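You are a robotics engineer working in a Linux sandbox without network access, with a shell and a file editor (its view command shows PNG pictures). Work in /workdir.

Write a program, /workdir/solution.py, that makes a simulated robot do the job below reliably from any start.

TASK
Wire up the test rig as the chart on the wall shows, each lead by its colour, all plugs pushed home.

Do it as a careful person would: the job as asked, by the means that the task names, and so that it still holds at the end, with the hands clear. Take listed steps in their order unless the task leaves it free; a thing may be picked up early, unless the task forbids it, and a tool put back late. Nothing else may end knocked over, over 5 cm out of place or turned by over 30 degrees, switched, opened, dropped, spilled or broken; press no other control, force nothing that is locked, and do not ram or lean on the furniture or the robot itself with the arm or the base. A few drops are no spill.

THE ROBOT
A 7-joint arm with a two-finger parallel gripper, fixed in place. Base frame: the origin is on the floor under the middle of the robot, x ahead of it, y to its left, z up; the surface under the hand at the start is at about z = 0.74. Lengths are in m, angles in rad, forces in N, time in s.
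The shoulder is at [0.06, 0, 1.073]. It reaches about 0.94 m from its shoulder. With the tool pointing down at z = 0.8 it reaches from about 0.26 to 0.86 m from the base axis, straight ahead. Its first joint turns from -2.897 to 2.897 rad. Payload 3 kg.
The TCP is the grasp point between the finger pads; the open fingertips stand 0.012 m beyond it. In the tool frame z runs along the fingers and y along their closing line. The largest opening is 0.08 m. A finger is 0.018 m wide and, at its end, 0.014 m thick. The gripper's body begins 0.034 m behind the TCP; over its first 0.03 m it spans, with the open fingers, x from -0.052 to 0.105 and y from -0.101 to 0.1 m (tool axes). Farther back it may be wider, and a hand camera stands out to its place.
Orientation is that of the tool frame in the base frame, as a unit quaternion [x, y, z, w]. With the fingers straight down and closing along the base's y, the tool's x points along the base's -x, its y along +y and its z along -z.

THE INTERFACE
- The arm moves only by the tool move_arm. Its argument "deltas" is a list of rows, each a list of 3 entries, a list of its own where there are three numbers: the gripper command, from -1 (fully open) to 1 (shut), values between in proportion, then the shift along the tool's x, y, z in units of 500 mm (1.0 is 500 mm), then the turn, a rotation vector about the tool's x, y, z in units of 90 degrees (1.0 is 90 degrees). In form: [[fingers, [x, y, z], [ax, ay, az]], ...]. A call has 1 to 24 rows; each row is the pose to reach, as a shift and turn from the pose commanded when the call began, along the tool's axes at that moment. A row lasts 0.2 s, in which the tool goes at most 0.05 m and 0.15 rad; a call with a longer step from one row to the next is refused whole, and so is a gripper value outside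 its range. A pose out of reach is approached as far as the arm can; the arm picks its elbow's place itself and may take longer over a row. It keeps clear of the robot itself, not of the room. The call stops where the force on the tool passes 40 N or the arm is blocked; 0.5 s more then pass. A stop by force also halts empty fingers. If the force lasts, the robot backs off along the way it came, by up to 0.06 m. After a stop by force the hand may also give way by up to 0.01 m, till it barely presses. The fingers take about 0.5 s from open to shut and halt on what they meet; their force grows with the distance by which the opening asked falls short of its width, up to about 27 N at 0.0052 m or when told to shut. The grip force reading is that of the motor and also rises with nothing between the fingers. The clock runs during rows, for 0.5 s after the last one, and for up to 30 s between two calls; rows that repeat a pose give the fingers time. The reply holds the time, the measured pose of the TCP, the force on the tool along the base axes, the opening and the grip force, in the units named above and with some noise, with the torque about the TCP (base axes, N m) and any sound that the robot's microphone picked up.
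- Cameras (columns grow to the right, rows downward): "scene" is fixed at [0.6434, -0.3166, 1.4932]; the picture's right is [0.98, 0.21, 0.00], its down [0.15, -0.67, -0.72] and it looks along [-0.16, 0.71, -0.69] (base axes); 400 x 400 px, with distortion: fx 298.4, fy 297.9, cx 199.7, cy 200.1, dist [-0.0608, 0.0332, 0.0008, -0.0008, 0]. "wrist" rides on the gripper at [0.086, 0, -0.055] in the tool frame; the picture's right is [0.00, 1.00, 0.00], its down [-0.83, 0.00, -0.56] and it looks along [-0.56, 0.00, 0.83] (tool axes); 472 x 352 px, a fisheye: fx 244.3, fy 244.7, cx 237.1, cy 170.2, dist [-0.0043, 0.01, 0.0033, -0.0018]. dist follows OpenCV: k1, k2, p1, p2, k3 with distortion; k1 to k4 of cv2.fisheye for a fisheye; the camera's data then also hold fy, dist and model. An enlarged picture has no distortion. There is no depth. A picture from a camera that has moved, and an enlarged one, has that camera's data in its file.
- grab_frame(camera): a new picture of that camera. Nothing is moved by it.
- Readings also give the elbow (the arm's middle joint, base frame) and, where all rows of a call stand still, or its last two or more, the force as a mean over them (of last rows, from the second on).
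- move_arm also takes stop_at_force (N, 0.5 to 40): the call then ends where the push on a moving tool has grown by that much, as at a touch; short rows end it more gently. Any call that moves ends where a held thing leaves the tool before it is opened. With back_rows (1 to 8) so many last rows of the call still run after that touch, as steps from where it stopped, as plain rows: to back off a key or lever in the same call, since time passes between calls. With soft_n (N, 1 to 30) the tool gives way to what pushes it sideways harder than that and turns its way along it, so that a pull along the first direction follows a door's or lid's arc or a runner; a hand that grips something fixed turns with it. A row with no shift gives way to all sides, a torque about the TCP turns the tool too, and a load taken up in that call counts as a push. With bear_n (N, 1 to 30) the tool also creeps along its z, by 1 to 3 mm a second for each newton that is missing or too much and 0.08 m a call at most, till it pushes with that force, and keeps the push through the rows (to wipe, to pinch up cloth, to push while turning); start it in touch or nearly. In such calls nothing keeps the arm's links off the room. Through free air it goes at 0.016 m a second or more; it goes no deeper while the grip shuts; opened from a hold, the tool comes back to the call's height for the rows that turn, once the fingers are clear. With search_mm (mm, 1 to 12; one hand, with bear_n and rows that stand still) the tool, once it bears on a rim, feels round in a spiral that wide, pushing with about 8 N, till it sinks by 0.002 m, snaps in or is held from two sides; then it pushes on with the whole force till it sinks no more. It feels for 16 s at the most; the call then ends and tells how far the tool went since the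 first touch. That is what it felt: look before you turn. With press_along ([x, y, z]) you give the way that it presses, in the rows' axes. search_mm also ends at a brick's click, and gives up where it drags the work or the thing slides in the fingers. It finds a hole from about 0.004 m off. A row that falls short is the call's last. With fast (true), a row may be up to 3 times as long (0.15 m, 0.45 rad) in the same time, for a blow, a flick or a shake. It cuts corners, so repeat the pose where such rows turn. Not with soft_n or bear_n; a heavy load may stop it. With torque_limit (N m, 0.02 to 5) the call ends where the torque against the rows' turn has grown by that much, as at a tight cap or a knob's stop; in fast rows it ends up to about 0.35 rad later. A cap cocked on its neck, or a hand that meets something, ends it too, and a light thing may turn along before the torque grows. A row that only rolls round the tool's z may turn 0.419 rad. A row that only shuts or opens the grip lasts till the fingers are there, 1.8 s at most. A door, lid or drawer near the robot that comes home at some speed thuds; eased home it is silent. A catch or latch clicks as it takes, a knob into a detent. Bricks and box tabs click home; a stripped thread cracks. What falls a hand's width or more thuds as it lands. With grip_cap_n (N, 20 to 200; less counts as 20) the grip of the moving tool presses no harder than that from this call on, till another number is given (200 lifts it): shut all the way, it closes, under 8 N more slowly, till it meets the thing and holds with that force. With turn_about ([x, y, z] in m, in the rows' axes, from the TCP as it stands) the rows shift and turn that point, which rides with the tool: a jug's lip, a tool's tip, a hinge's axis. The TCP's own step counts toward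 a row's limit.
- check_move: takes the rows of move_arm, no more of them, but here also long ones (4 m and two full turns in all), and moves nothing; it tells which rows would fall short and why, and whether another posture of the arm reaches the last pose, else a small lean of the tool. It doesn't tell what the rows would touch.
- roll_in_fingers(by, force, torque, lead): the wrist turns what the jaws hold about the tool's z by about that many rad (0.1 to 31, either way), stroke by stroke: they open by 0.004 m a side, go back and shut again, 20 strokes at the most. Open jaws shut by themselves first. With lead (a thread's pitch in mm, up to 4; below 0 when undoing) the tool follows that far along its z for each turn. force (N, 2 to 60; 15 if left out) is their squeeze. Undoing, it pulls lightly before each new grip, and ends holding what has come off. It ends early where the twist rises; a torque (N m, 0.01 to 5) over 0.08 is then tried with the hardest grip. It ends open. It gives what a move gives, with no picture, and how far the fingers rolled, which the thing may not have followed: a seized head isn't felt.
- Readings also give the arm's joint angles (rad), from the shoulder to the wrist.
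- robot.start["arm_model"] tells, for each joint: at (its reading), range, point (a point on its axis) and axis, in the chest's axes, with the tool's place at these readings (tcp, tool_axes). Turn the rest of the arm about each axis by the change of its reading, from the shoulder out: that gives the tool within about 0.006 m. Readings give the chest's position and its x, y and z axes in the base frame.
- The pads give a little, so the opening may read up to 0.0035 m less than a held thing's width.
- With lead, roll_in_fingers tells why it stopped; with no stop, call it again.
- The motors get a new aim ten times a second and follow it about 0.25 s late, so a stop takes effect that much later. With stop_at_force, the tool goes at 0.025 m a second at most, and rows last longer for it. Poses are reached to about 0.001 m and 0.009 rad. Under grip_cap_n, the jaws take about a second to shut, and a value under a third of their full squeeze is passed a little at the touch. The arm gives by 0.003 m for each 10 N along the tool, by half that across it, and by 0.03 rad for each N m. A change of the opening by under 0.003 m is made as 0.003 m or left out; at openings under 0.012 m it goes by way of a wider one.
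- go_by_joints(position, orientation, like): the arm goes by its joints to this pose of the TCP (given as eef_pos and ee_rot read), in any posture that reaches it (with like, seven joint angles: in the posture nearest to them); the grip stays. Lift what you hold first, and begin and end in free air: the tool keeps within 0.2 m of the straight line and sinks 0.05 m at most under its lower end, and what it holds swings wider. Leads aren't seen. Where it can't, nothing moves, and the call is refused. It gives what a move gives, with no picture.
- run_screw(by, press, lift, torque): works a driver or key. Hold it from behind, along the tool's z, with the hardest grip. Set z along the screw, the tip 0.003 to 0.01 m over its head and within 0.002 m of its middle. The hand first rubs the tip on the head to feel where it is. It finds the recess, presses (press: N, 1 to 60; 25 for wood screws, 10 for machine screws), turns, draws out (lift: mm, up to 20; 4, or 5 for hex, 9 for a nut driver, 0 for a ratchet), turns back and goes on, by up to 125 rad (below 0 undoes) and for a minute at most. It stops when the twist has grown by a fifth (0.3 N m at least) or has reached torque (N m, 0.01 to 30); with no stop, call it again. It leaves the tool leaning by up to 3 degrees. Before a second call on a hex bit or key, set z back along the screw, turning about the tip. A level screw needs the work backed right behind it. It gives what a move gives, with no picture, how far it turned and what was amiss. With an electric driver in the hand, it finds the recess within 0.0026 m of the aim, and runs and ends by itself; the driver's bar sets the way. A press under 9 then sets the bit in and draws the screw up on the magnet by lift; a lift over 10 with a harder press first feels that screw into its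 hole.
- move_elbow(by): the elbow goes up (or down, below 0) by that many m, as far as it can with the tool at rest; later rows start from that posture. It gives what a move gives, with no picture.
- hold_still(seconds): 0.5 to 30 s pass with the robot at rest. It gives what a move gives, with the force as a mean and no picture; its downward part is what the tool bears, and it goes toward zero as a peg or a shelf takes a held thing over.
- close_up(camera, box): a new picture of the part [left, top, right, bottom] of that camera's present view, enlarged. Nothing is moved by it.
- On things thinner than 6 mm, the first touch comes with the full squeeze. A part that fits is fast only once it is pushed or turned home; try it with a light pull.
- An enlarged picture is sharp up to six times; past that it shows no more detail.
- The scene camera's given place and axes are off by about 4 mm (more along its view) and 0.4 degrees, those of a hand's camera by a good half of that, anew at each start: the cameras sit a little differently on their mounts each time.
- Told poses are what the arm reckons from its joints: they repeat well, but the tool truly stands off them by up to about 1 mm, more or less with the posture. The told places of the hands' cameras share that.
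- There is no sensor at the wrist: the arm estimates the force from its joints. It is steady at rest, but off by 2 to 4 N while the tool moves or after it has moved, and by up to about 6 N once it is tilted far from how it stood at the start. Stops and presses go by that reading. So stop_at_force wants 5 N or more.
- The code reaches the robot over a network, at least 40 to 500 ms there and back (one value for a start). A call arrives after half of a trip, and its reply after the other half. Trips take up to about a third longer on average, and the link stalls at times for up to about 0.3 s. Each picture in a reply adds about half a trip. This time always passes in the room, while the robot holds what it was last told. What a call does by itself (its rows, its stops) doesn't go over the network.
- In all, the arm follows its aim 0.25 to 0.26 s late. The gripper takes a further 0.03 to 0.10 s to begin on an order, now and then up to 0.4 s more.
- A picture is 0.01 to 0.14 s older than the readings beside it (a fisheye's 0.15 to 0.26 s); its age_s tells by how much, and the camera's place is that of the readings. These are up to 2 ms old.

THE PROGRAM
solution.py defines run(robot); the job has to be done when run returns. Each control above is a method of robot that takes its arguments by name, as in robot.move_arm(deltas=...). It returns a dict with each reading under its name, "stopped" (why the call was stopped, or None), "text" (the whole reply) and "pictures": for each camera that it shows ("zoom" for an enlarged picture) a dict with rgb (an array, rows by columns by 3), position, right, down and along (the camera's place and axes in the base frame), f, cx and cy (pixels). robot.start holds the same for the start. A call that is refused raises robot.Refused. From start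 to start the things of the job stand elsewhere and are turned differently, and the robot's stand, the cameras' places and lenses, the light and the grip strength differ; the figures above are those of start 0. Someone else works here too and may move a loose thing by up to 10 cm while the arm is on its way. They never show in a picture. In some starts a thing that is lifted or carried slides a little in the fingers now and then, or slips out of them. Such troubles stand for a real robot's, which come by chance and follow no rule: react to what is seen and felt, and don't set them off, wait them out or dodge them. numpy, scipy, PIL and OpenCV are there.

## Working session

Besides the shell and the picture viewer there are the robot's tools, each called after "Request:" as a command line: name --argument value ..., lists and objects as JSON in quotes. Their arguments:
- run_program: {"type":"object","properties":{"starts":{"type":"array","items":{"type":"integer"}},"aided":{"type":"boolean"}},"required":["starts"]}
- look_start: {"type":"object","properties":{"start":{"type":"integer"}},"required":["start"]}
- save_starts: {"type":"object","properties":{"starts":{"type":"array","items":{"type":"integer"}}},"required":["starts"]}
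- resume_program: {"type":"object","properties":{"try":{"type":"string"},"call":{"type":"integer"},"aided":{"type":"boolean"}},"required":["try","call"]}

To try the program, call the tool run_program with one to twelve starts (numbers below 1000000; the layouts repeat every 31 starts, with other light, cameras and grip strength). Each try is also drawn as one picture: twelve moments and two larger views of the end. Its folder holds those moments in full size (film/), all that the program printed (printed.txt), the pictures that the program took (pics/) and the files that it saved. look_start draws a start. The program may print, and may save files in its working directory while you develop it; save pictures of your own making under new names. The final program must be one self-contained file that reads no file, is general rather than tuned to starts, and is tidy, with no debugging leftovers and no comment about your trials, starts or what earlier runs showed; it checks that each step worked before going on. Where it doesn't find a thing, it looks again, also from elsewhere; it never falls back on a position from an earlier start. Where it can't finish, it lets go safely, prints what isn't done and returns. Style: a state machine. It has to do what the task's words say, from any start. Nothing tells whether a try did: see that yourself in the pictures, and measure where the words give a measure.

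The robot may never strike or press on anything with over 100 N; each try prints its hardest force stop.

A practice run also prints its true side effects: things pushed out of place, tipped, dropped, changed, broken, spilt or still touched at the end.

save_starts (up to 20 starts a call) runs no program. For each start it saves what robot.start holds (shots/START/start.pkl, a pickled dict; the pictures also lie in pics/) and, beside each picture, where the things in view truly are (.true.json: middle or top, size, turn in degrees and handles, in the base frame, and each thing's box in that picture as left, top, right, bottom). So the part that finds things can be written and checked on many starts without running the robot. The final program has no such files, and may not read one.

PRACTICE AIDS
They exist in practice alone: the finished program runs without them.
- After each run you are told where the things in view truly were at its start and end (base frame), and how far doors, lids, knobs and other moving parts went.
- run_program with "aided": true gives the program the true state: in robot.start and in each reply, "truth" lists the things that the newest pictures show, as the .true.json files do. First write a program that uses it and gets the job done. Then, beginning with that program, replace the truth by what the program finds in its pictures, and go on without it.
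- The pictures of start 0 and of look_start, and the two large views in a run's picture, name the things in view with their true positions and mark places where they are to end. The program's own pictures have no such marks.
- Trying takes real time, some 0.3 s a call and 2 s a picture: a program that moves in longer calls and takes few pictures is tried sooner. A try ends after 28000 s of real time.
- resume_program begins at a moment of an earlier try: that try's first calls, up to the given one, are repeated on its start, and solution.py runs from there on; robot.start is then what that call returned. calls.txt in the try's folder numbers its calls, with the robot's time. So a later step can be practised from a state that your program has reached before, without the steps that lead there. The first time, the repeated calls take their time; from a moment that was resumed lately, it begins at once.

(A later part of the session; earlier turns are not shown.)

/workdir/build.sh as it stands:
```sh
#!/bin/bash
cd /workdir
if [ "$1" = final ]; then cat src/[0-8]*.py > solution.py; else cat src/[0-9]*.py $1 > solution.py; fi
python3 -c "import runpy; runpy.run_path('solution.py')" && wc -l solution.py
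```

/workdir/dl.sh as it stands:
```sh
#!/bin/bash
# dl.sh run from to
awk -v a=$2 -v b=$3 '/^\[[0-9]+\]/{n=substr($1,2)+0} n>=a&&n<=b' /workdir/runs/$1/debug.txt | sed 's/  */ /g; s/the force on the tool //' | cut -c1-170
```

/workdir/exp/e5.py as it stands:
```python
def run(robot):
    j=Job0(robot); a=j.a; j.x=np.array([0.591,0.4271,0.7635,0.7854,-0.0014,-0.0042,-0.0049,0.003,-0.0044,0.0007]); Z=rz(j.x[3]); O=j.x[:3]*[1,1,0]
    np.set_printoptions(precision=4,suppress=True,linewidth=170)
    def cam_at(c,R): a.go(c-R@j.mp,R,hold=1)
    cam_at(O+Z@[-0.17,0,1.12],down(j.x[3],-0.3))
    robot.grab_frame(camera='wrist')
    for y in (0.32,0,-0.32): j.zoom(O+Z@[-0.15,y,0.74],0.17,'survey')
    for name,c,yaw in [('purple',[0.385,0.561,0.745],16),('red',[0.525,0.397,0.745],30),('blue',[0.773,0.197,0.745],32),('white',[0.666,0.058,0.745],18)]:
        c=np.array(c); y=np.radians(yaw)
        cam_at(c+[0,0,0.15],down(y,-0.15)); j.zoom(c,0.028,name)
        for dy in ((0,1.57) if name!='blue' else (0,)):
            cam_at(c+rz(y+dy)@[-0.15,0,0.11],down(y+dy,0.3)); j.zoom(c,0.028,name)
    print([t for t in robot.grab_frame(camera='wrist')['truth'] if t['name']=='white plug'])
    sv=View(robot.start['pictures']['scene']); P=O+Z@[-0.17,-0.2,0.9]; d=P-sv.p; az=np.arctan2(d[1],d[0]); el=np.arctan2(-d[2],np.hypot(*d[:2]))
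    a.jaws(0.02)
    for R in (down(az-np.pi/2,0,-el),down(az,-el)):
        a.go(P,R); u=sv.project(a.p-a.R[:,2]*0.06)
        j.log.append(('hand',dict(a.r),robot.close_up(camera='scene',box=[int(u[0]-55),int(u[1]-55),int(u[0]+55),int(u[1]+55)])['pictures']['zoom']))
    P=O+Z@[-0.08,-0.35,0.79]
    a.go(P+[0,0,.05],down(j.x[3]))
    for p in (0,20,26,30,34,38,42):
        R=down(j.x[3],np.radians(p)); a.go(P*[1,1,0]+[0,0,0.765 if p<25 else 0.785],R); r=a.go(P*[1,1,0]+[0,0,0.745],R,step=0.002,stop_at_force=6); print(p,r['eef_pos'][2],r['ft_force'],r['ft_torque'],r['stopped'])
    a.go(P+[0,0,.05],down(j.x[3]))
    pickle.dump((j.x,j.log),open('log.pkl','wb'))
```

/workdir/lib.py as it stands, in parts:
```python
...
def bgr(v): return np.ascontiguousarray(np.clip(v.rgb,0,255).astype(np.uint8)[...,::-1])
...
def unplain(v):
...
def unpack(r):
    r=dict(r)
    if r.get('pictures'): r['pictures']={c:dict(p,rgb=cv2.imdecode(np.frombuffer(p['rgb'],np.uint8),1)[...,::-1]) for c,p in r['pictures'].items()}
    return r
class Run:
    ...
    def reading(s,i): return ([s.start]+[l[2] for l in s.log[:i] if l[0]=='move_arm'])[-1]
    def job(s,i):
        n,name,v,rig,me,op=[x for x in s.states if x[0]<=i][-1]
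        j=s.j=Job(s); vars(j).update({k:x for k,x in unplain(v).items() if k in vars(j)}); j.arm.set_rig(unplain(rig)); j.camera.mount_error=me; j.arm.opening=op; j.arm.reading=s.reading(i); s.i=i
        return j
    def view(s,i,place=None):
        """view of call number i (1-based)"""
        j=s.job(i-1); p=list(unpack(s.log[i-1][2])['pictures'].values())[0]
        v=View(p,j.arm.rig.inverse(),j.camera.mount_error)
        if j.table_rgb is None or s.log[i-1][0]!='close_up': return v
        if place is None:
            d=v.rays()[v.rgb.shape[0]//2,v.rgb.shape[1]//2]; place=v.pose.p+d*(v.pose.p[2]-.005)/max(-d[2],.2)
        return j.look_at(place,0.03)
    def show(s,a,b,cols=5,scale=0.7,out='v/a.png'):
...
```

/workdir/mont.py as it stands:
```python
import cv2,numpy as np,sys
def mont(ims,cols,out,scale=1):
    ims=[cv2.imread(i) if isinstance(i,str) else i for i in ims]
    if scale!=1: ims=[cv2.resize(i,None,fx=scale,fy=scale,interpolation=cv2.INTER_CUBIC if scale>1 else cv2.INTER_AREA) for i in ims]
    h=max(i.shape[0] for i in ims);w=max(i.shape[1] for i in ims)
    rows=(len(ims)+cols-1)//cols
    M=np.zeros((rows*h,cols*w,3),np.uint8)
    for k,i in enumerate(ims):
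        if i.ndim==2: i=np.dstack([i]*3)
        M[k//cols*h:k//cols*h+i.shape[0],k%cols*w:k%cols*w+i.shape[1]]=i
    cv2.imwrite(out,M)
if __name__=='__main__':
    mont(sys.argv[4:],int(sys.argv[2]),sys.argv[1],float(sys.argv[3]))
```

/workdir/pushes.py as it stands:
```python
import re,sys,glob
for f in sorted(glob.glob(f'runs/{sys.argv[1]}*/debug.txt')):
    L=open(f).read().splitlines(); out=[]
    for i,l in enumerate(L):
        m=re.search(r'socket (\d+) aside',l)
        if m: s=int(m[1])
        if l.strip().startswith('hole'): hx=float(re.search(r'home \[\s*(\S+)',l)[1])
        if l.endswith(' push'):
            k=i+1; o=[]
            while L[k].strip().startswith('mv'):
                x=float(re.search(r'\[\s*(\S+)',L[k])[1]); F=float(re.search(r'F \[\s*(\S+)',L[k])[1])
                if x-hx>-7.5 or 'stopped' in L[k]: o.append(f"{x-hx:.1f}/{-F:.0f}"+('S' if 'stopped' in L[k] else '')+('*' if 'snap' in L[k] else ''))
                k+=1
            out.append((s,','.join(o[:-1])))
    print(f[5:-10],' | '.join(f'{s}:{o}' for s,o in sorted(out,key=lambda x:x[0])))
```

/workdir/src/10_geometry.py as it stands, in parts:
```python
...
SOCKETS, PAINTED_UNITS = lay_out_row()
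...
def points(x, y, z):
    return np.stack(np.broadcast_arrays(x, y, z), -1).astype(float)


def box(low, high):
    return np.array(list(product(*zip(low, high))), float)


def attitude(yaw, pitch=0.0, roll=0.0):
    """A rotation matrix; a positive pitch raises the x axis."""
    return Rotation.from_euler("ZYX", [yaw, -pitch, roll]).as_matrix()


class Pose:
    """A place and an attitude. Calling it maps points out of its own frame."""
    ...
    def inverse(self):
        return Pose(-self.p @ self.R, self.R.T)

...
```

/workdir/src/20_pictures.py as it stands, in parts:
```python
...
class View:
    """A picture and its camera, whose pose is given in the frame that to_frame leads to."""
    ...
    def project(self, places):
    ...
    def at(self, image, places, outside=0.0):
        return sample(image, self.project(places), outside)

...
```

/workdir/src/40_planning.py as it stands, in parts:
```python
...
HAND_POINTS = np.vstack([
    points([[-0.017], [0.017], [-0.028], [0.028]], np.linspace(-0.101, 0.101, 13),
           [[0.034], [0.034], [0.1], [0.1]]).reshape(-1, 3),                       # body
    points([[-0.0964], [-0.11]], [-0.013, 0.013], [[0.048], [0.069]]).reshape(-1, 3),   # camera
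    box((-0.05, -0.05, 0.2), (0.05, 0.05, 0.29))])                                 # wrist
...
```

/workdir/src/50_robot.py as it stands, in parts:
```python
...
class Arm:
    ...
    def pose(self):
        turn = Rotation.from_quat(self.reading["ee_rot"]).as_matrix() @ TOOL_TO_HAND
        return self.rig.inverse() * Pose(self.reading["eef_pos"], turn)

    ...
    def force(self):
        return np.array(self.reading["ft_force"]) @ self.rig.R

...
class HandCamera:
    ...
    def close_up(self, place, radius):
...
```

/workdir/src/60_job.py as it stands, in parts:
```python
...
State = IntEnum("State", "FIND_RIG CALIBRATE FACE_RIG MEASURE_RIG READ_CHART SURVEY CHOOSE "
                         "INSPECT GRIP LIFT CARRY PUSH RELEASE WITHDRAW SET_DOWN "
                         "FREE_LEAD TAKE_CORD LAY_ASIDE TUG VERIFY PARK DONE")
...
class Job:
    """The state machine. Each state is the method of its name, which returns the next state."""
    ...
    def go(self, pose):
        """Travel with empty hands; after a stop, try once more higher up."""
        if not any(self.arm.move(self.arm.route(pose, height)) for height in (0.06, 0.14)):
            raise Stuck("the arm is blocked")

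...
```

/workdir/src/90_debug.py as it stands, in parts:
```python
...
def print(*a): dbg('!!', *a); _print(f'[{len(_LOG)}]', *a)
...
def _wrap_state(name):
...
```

View /workdir/v/a.png

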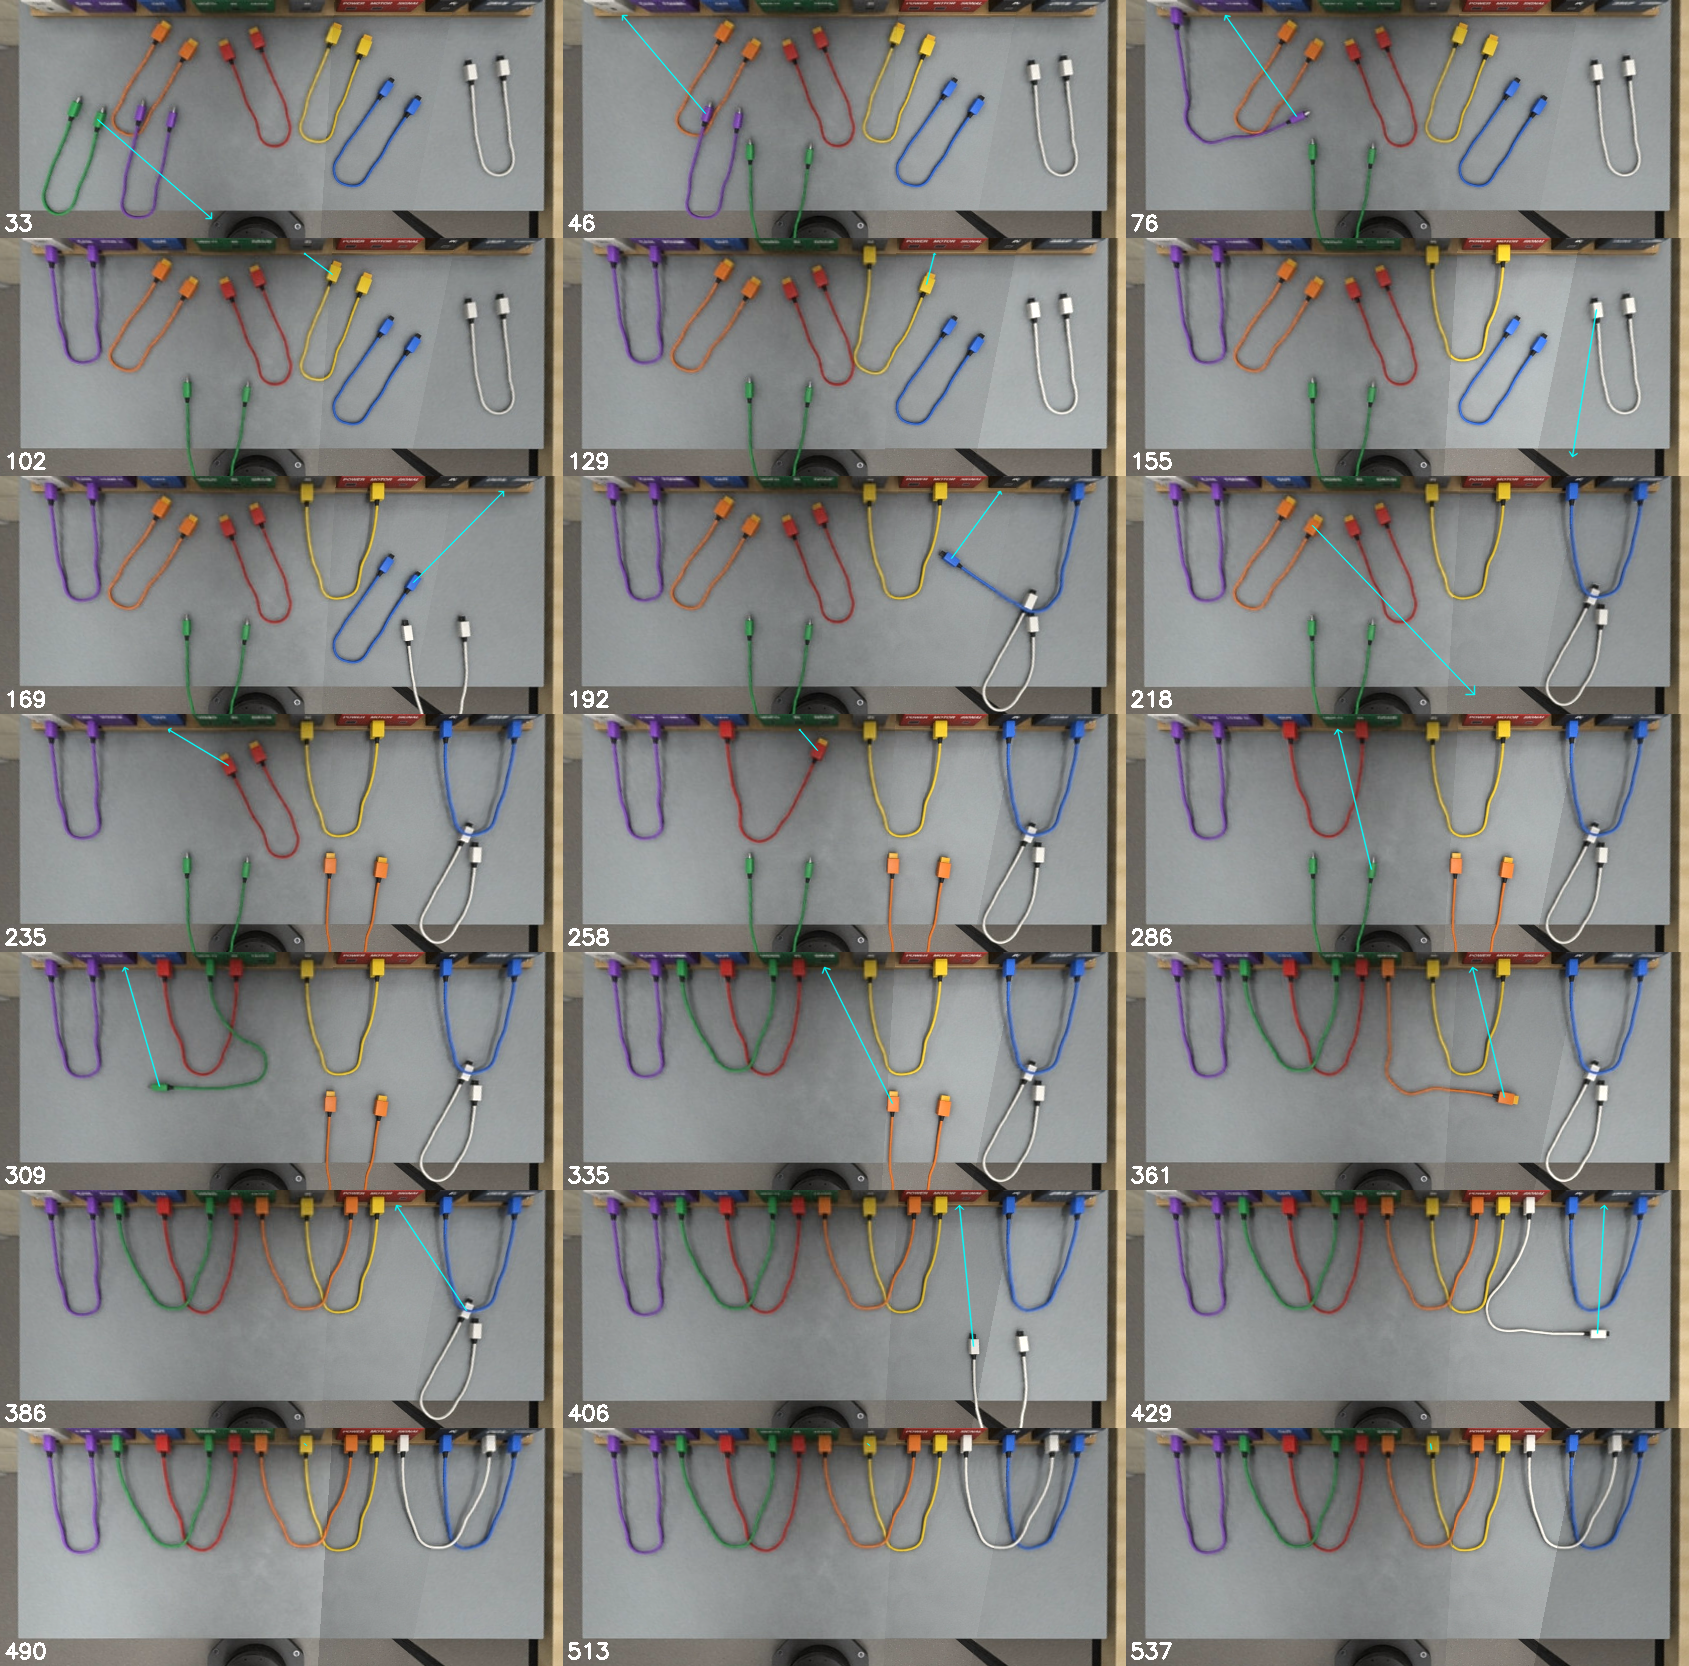

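```bash
cd /workdir && python3 pushes.py 019 | python3 -c "
import sys
for l in sys.stdin:
    n,rest=l.split(' ',1); P=rest.strip().split(' | '); print(n,[p for p in P if p.startswith(('7:','9:')) or '*' not in p])
"; ./dl.sh 019_start26 117 128; ./dl.sh 019_start27 420 431; grep -n "yellow \[ *-1[0-9]\.[0-9 ]* *-3[0-9]" runs/019_start23/debug.txt | sed 's/  */ /g' | cut -c1-100; rm -f v/a.png; python3 -c "
from lib import *
r=Run('019_start26'); r.show([120,121,122,123,129,474,476,480],6,0.8)
"; ls runs/019_start26
```

```text
019_start17 ['7:-0.1/21*,-0.1/26', '9:0.2/23*']
019_start18 ['7:-0.5/22*', '9:0.2/18*']
019_start19 ['7:-1.1/24*', '9:0.4/22*']
019_start20 ['7:-0.6/24*', '9:-1.2/26*']
019_start21 ['7:0.2/22*', '9:0.3/22*']
019_start22 ['7:0.5/2S*', '9:0.4/21*']
019_start23 ['7:-0.2/20*', '7:-0.4/21*', '9:1.1/16*,1.1/21']
019_start24 ['7:-0.2/18*,-0.2/22', '9:0.0/23*']
019_start25 ['7:0.4/21*', '9:0.9/20*,0.9/24']
019_start26 ['7:-2.5/14S,-2.2/4S*', '9:-0.1/24*']
019_start27 ['7:-2.0/1S,-1.8/31,-1.7/36', '7:1.8/18*,1.8/23', '9:0.1/18*,0.1/25']
019_start28 ['7:0.2/21*,0.2/29', '9:0.0/18*,0.1/23']
[117] t=153 carry
 fit 120 yellow [-39.2 -37.3 23.1] [0.1 1. 0.1] m=0.94 d [-0.1 -0.6 -0. ] [ 0.1 0.8 -0. ]
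 hold [ 2.1 0. -8.6] [ 0. 0.2 -0. ] w 0.0173
 hole [ 0. -0.1 -0.2] home [-14. -37.2 31.4] [-0. -0.2 0. ]
[120] t=156 push
 mv 121 [-25.5 -37.5 31.8] [-0.4 -0.2 -0.3] F [-1.6 -0.4 0.3] w 0.0173 []
 mv 122 [-24.5 -37.4 31.6] [ 0.1 -0.2 0.2] F [-1.2 -1.3 0.1] w 0.0173 []
 mv 123 [-24.5 -37.4 31.5] [ 0.1 -0.2 0.2] F [-1.1 -1.4 0. ] w 0.0173 []
 mv 124 [-16.5 -37.4 31.2] [ 0.1 -0.3 -0.1] F [-13.9 0.9 7.8] w 0.0173 stopped in row 10: changed by as much as was ask []
 mv 125 [-16.2 -37.4 31. ] [ 0.2 0.3 -0.1] F [-3.6 0.9 2.2] w 0.0173 stopped in row 6: changed by as much as was aske ['heard: snap']
 mv 126 [-16.2 -37.4 31. ] [ 0.2 0.3 -0.1] F [-7.4 1. 5.5] w 0.0173 []
[126] t=165 release
 fit 129 yellow [-13.9 -37. 23. ] [ 0. 0.1 -0. ] m=0.84 d [-1.9 -0. 0. ] [ 0. 0.1 -0. ]
[421] t=593 lift
 fit 423 yellow [-230.2 -21. 42. ] [ 3.1 -0.6 -0.1] m=0.91 d [ 0.5 -0.4 0.1] [-0. -0.9 0. ]
 hold [ 3.4 -0.4 -7.7] [-0. -0.8 0. ] w 0.0172
[423] t=595 carry
 fit 426 yellow [-39.1 -37.4 22.7] [-0.1 3.2 -0.1] m=0.91 d [-0.5 0.3 0. ] [-0. 3.1 0. ]
 hold [ 2.9 -0.1 -7.7] [-0. 2.3 0. ] w 0.0172
 hole [ 0. -0.4 0.2] home [-14.6 -37.3 31. ] [ 0. -2.3 -0. ]
[426] t=600 push
 mv 427 [-25.8 -37.1 31.2] [-0.2 -2.2 0. ] F [-2.3 1. -0.2] w 0.0172 []
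 mv 428 [-16.6 -37.1 30.7] [ 0.5 -1.4 -0.1] F [-0.9 0.9 -2.4] w 0.0172 stopped in row 10: changed by as much as was ask []
 mv 429 [-16.4 -37.1 30.5] [ 0.2 -1.3 -0.1] F [-31. 8.3 6.7] w 0.0172 []
 mv 430 [-16.3 -37.1 30.4] [ 0.2 -1.1 -0. ] F [-35.6 8.6 7.7] w 0.0172 []
 mv 431 [-16.5 -37.1 30.6] [ 0.2 -1.4 -0. ] F [-6.1 3.6 1.2] w 0.0172 []
!! yellow lead: the plug didn't go in
[431] t=607 withdraw
58: fit 92 yellow [-12.7 -36.6 23. ] [-0. 0.1 -0. ] m=0.86 d [-0.7 0.4 0. ] [-0. 0.1 -0. ]
419: fit 557 yellow [-14.1 -36. 23. ] [-0.3 0. 0. ] m=0.82 d [-2.1 1. -0. ] [-0.3 0. 0. ]
420: fit 559 yellow [-14. -36.1 23. ] [-0.3 0.1 0. ] m=0.69 d [-2. 0.9 -0. ] [-0.3 0.1 0. ]
421: fit 561 yellow [-14.6 -36.7 23. ] [-0.1 -0. 0. ] m=0.83 d [-2.6 0.3 -0. ] [-0.1 -0. 0. ]
433: plug yellow [-13.7 -36.4 22.5] [-2.2 5. 1.3] m=0.82
436: fit 585 yellow [-14.4 -36.2 22.4] [-1.9 4.7 1.2] m=0.85 d [-0.7 0.2 -0. ] [ 0.3 -0.3 -0. ]
451: plug yellow [-13.8 -36.6 22.7] [-1.7 3.7 -0.5] m=0.81
454: fit 607 yellow [-14.5 -36.2 22.6] [-1.6 3.2 -0.5] m=0.84 d [-0.7 0.4 -0.1] [ 0.1 -0.5 0. ]
513: fit 693 yellow [-11.9 -37.2 23. ] [0. 0.1 0. ] m=0.85 d [ 0.1 -0.2 0. ] [0. 0.1 0. ]
523: fit 709 yellow [-10.9 -36.8 23. ] [0. 0.1 0. ] m=0.86 d [1.1 0.2 0. ] [0. 0.1 0. ]
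a_states.pkl
calls.txt
debug.txt
film
film.png
log00.pkl
log01.pkl
log02.pkl
log03.pkl
log04.pkl
log05.pkl
pics
printed.txt
solution.pyTraceback (most recent call last):
  File "<string>", line 3, in <module>
    r=Run('019_start26'); r.show([120,121,122,123,129,474,476,480],6,0.8)
                          ~~~~~~^^^^^^^^^^^^^^^^^^^^^^^^^^^^^^^^^^^^^^^^^
  File "/workdir/lib.py", line 65, in show
    mont(ims,min(cols,len(ims)),out,scale)
    ~~~~^^^^^^^^^^^^^^^^^^^^^^^^^^^^^^^^^^
  File "/workdir/mont.py", line 7, in mont
    M=np.zeros((rows*h,cols*w,3),np.uint8)
TypeError: 'float' object cannot be interpreted as an integer
```

View /workdir/v/a.png

```text
The path /workdir/v/a.png does not exist. Please provide a valid path.
```

```bash
cd /workdir && rm -f v/a.png; python3 -c "
from lib import *
ims=[]
for n,I in (('019_start26',[120,129,474,480]),('019_start23',[92,557,561,693]),('019_start27',[426])):
    r=Run(n)
    for i in (I if isinstance(I,list) else [I]):
        im=bgr(r.view(i)); cv2.putText(im,f'{n[-2:]} {i}',(4,22),0,.7,(255,255,255),2); ims.append(im)
mont(ims[:8],4,'v/a.png',1)
"; ./dl.sh 019_start23 80 92; grep -n -i "pop\|thud" runs/019_*/debug.txt | cut -c1-60 
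```

```text
[84] t=105 push
 mv 85 [-25.2 -37. 30.3] [-0.4 0. 0.1] F [ 0.3 -2. -1.1] w 0.0171 []
 mv 86 [-26. -36.1 31.4] [0.2 0. 0.1] F [ 1.6 -1.9 -0.1] w 0.0171 []
 mv 87 [-24.5 -36.4 30.1] [-0.4 0. 0.1] F [ 0.4 -2. -0.2] w 0.0171 []
 mv 88 [-14.6 -36.1 30.1] [-0.2 0.2 -0.4] F [-20.2 -0.6 3.1] w 0.0171 ['heard: snap']
 mv 89 [-14.6 -36.1 30.2] [-0.4 0.4 -0.3] F [ 0.6 -0.6 -2.7] w 0.0171 []
[89] t=113 release
 fit 92 yellow [-12.7 -36.6 23. ] [-0. 0.1 -0. ] m=0.86 d [-0.7 0.4 0. ] [-0. 0.1 -0. ]
[92] t=116 survey
runs/019_start23/debug.txt:472:     mv 630 [-45.  -39.   22.
```

View /workdir/v/a.png

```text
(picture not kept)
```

```bash
cd /workdir && rm -f v/a.png; python3 -c "
from lib import *
ims=[]
for n in ('019_start26','019_start23'):
    r=Run(n)
    I=[i for i in range(1,34) if r.log[i-1][0]!='move_arm']
    st=lambda i:[x for x in r.states if x[0]<i][-1][1]
    f=[i for i in I if st(i)=='face_rig'][0]; v=r.view(f); c=v.project(np.array([0.02,-0.037,0.05])).astype(int)
    ims.append(cv2.resize(bgr(v)[c[1]-50:c[1]+50,c[0]-50:c[0]+50],(472,472),interpolation=cv2.INTER_CUBIC)[::-1,::-1])
    ims.append(bgr(r.view([i for i in I if st(i)=='measure_rig'][4]))[::-1,::-1])
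    ims.append(bgr(r.view([i for i in I if st(i)=='read_chart'][1]))[::-1,::-1])
mont(ims,3,'v/a.png',1)
"; for s in 17 18 19 20 21 22 23 24 25 26 27 28; do grep -A9 "hole .*home \[ *-[0-9.]* *-3[678]\." runs/019_start$s/debug.txt | grep snap | sed 's/  */ /g' | cut -c1-70; done
```

```text
 mv 269 [-13.9 -37.3 32.1] [ 0.2 -0. 0.5] F [-21.2 0.1 7. ] w 0.017 ['
 mv 133 [-15.2 -36.6 31.6] [-0.1 0.5 0. ] F [-22.5 1. 5. ] w 0.0171 ['
 mv 105 [-15.3 -37.7 31.2] [-0.1 0.7 0.3] F [-23.6 3.2 5. ] w 0.017 ['
 mv 83 [-15.1 -38. 31.5] [-0.1 0.7 0.1] F [-24.5 0. 5.9] w 0.0173 ['he
 mv 450 [-14.3 -37.2 34.5] [ 0. -0.3 -0. ] F [-22.3 1.2 5.4] w 0.017 [
 mv 188 [-13. -37.4 31.9] [-0.3 0.7 -0. ] F [-2.4 -0.3 -0.7] w 0.0171 
 mv 88 [-14.6 -36.1 30.1] [-0.2 0.2 -0.4] F [-20.2 -0.6 3.1] w 0.0171 
 mv 689 [-15.4 -37. 30.3] [0. 2. 0.1] F [-21.4 -0.6 4.9] w 0.0171 ['he
 mv 381 [-14.8 -37.2 28. ] [-0.1 19.9 0.2] F [-18.2 1.1 5.4] w 0.0173 
 mv 327 [-15. -37.3 31.3] [ 0. 0.7 -0.3] F [-21.4 -1.5 5.7] w 0.0173 [
 mv 125 [-16.2 -37.4 31. ] [ 0.2 0.3 -0.1] F [-3.6 0.9 2.2] w 0.0173 s
 mv 486 [-14.2 -36.8 30.9] [-0.2 1.5 -0.4] F [-18.2 2.8 4.3] w 0.0172 
 mv 108 [-14.1 -36.8 31.7] [-0.3 0.4 0.2] F [-20.7 0.1 3.6] w 0.0172 [
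```

View /workdir/v/a.png

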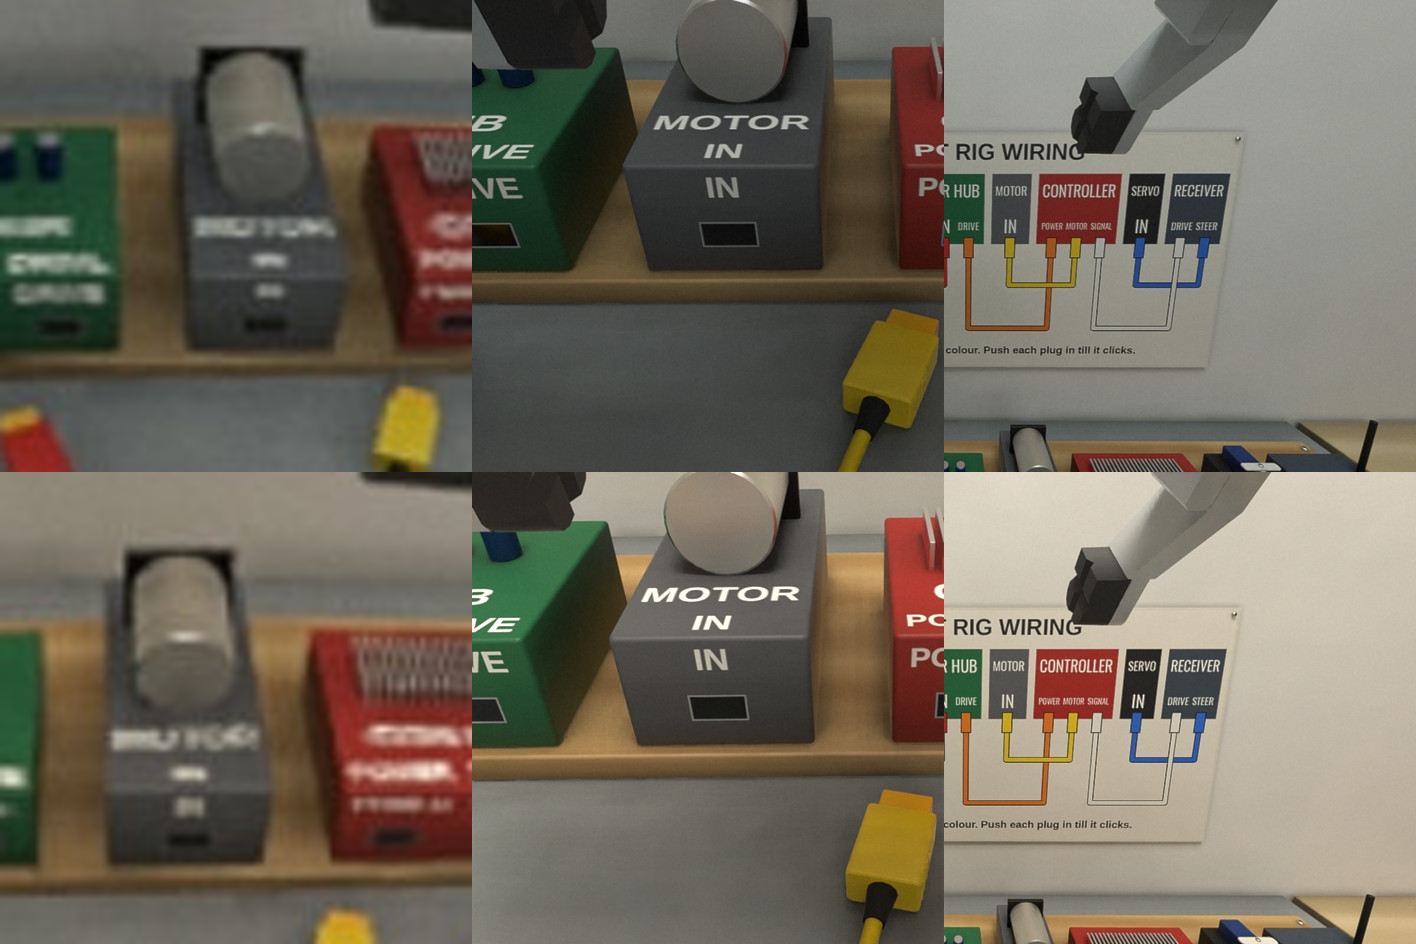

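```bash
cd /workdir && cat > torq.py <<'E'
from lib import *
for n in sorted(glob.glob(f'runs/{sys.argv[1]}*')):
    r=Run(n[5:]); out={}
    for k,x in enumerate(r.states):
        if x[1]=='push':
            rig=unplain(x[3]); s=SOCKETS.index(unplain(x[2])['socket']); best=None
            for i in range(x[0],r.states[k+1][0]):
                R=r.log[i][2]; F=np.array(R['ft_force'])@rig.R; T=np.array(R['ft_torque'])@rig.R
                if best is None or F[0]<best[0][0]: best=F,T
            F,T=best
            out[s]=f'{T[1]/F[0]*1000:4.0f}/{-T[2]/F[0]*1000:<3.0f}' if F[0]<-12 else '    .   '
    print(n[5:],''.join(out.get(s,'    -   ') for s in range(14)))
E
python3 torq.py 019
```

```text
019_start17    3/-1   12/-6   11/-8    5/-0    3/6     1/-10 -10/1     7/6    -6/4     6/6    -2/-3   -6/9     1/-3     .   
019_start18  -18/-1  -11/-6  -27/1    -2/1    -8/3    -4/1   -16/-8   12/2   -12/-7  -20/-8   -8/7   -14/4    -0/0   -12/9  
019_start19  -12/-3   -3/4    -9/6    -7/1     4/15   10/7     2/4    18/10   -5/18   -2/6     1/9     5/15    1/20    2/1  
019_start20   -1/-4    9/-4   -3/3     3/-6    2/-6    1/-8    6/-1   14/-7    0/-6    1/-5   -2/0    -5/3     8/1      .   
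019_start21    5/-7   12/-6    4/-6   13/-6   10/-4   10/-1    7/-6    6/-6   12/0    13/-11  16/-5   10/-4    7/-5   11/-6 
019_start22     .     -0/5   -13/2    -5/0     0/2    -5/2     1/2      .     -2/8    -7/3    -3/1    -6/9     0/2     6/0  
019_start23   -7/-3    2/2    -8/-7    5/1     1/-3  -14/4     0/-3   -8/10   -4/7     2/5    -0/1    -6/4     2/3     6/7  
019_start24   -3/-0    8/-2    3/4     4/-1    6/2    -7/4    -2/6    -8/3    -2/7     1/6    -1/4    -0/9    -7/17   -3/8  
019_start25   -7/-4    5/-3   -0/-6   -2/-8    9/-2   -1/1     6/-2   48/0     6/-1    1/1     1/0    -7/-2   -7/4     0/2  
019_start26     .     11/-5    2/-5   -3/-17   5/1      .     -5/-7  107/-1    4/-8   -2/-9   -5/-13   2/-10  -2/-14  -3/-12
019_start27   14/0     6/-2    3/3     3/-1    6/2     4/2     9/0    23/4     8/3     1/2    11/6    10/2     5/-4     .   
019_start28    0/-15   7/-5    2/-4    8/-2    6/-12   2/-2    6/-5   13/-6    4/-3   -5/0     2/1     1/0    -5/-6    3/-3 
```

```bash
cd /workdir && cat > exp/hand.py <<'E'
def prepare(job):
    def read_chart(s):
        for y in (0.3,0.1,-0.1,-0.3):
            s.go(Pose((-0.14,y,0.115),attitude(0,1.0))); s.camera.close_up((0.036,y,0.06),0.11)
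        for yaw in (0,0.8,1.57):
            s.go(Pose((-0.28,-0.4,0.42),attitude(-yaw)))
            v=View(s.robot.grab_frame(camera='scene')['pictures']['scene'],s.arm.rig.inverse()); c=v.project(s.arm.pose((0,0,0.06)))
            s.robot.close_up(camera='scene',box=[int(x) for x in np.clip((*(c-80),*(c+80)),0,399)])
        return State.DONE
    Job.read_chart=read_chart; _wrap_state('read_chart'); Job.report=lambda s:None
E
./build.sh exp/hand.py
```

```text
1653 solution.py
```

Request:
resume_program --try "019_start26" --call 4

```text
start 26: the program ran to its end; ended at 51 s after 44 calls; force stops 0; side effects: none; picture: runs/020_start26/film.png
truly, at the start (base frame, m): green lead middle [0.2, 0.528, 0.742]; green plug middle [0.287, 0.592, 0.745], turned -67.0 degrees; green plug middle [0.303, 0.552, 0.745], turned -62.0 degrees; purple lead middle [0.282, 0.437, 0.743]; purple plug middle [0.357, 0.513, 0.746], turned -58.0 degrees; purple plug middle [0.385, 0.47, 0.745], turned -59.0 degrees; orange lead middle [0.374, 0.53, 0.742]; orange plug middle [0.47, 0.579, 0.745], turned -77.0 degrees; orange plug middle [0.48, 0.528, 0.745], turned -78.0 degrees; red lead middle [0.505, 0.379, 0.742]; red plug middle [0.522, 0.484, 0.745], turned -23.0 degrees; red plug middle [0.57, 0.463, 0.745], turned -23.0 degrees; yellow lead middle [0.578, 0.314, 0.742]; yellow plug middle [0.662, 0.38, 0.745], turned -66.0 degrees; yellow plug middle [0.683, 0.333, 0.745], turned -66.0 degrees; blue lead middle [0.567, 0.213, 0.742]
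truly, at the end (base frame, m): red lead middle [0.505, 0.379, 0.742]; red plug middle [0.57, 0.463, 0.745], turned -23.0 degrees; yellow lead middle [0.578, 0.314, 0.742]; yellow plug middle [0.662, 0.38, 0.745], turned -66.0 degrees; yellow plug middle [0.683, 0.333, 0.745], turned -66.0 degrees; blue lead middle [0.567, 0.213, 0.742]; blue plug middle [0.662, 0.259, 0.745], turned -78.0 degrees; blue plug middle [0.673, 0.209, 0.745], turned -78.0 degrees; white lead middle [0.734, 0.087, 0.742]; white plug middle [0.776, 0.185, 0.745], turned -37.0 degrees; white plug middle [0.817, 0.153, 0.745], turned -37.0 degrees; hitch coupling middle [0.881, -0.053, 0.748], turned -45.0 degrees
t=50 real=41 cpu=5 calls=44
```

```bash
cd /workdir && rm -f v/a.png; python3 -c "
from lib import *
r=Run('020_start26'); n=[x for x in r.states if x[1]=='read_chart'][0][0]; j=r.job(n); A=[];B=[]
for i in range(n,len(r.log)):
    name,kw,R=r.log[i]
    if name!='close_up': continue
    if kw['camera']=='wrist':
        v=View(unpack(R)['pictures']['zoom'],j.arm.rig.inverse(),j.camera.mount_error); y=v.pose.p[1]; print(v.pose.p)
        im=np.ascontiguousarray(np.clip(1.4*v.at(v.rgb,points(0.036,y+np.arange(.1,-.1,-.0005),np.arange(.13,0,-.0005)[:,None])),0,255).astype(np.uint8)[...,::-1])
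        for z in (.06,.07,.08): im[int((.13-z)/.0005),::4]=(0,255,255)
        A.append(im)
    else:
        v=View(unpack(R)['pictures']['zoom'],j.arm.rig.inverse()); im=bgr(v); j.arm.reading=r.reading(i)
        for p in v.project(j.arm.pose(HAND_POINTS)): cv2.circle(im,tuple(map(int,p)),2,(0,255,0),-1)
        for p in v.project(j.arm.pose(box((.052,-.02,.034),(.052,.02,.064)))): cv2.circle(im,tuple(map(int,p)),2,(0,0,255),-1)
        B.append(im)
mont(A,4,'v/b.png'); mont(B,3,'v/c.png',1.3); a,b=cv2.imread('v/b.png'),cv2.imread('v/c.png'); w=min(a.shape[1],b.shape[1]); cv2.imwrite('v/a.png',np.vstack([a[:,:w],b[:,:w]]))
"
```

```text
[-0.2327  0.2991  0.0699]
[-0.2327  0.1002  0.0712]
[-0.2315 -0.0982  0.0714]
[-0.232  -0.2993  0.0728]
```

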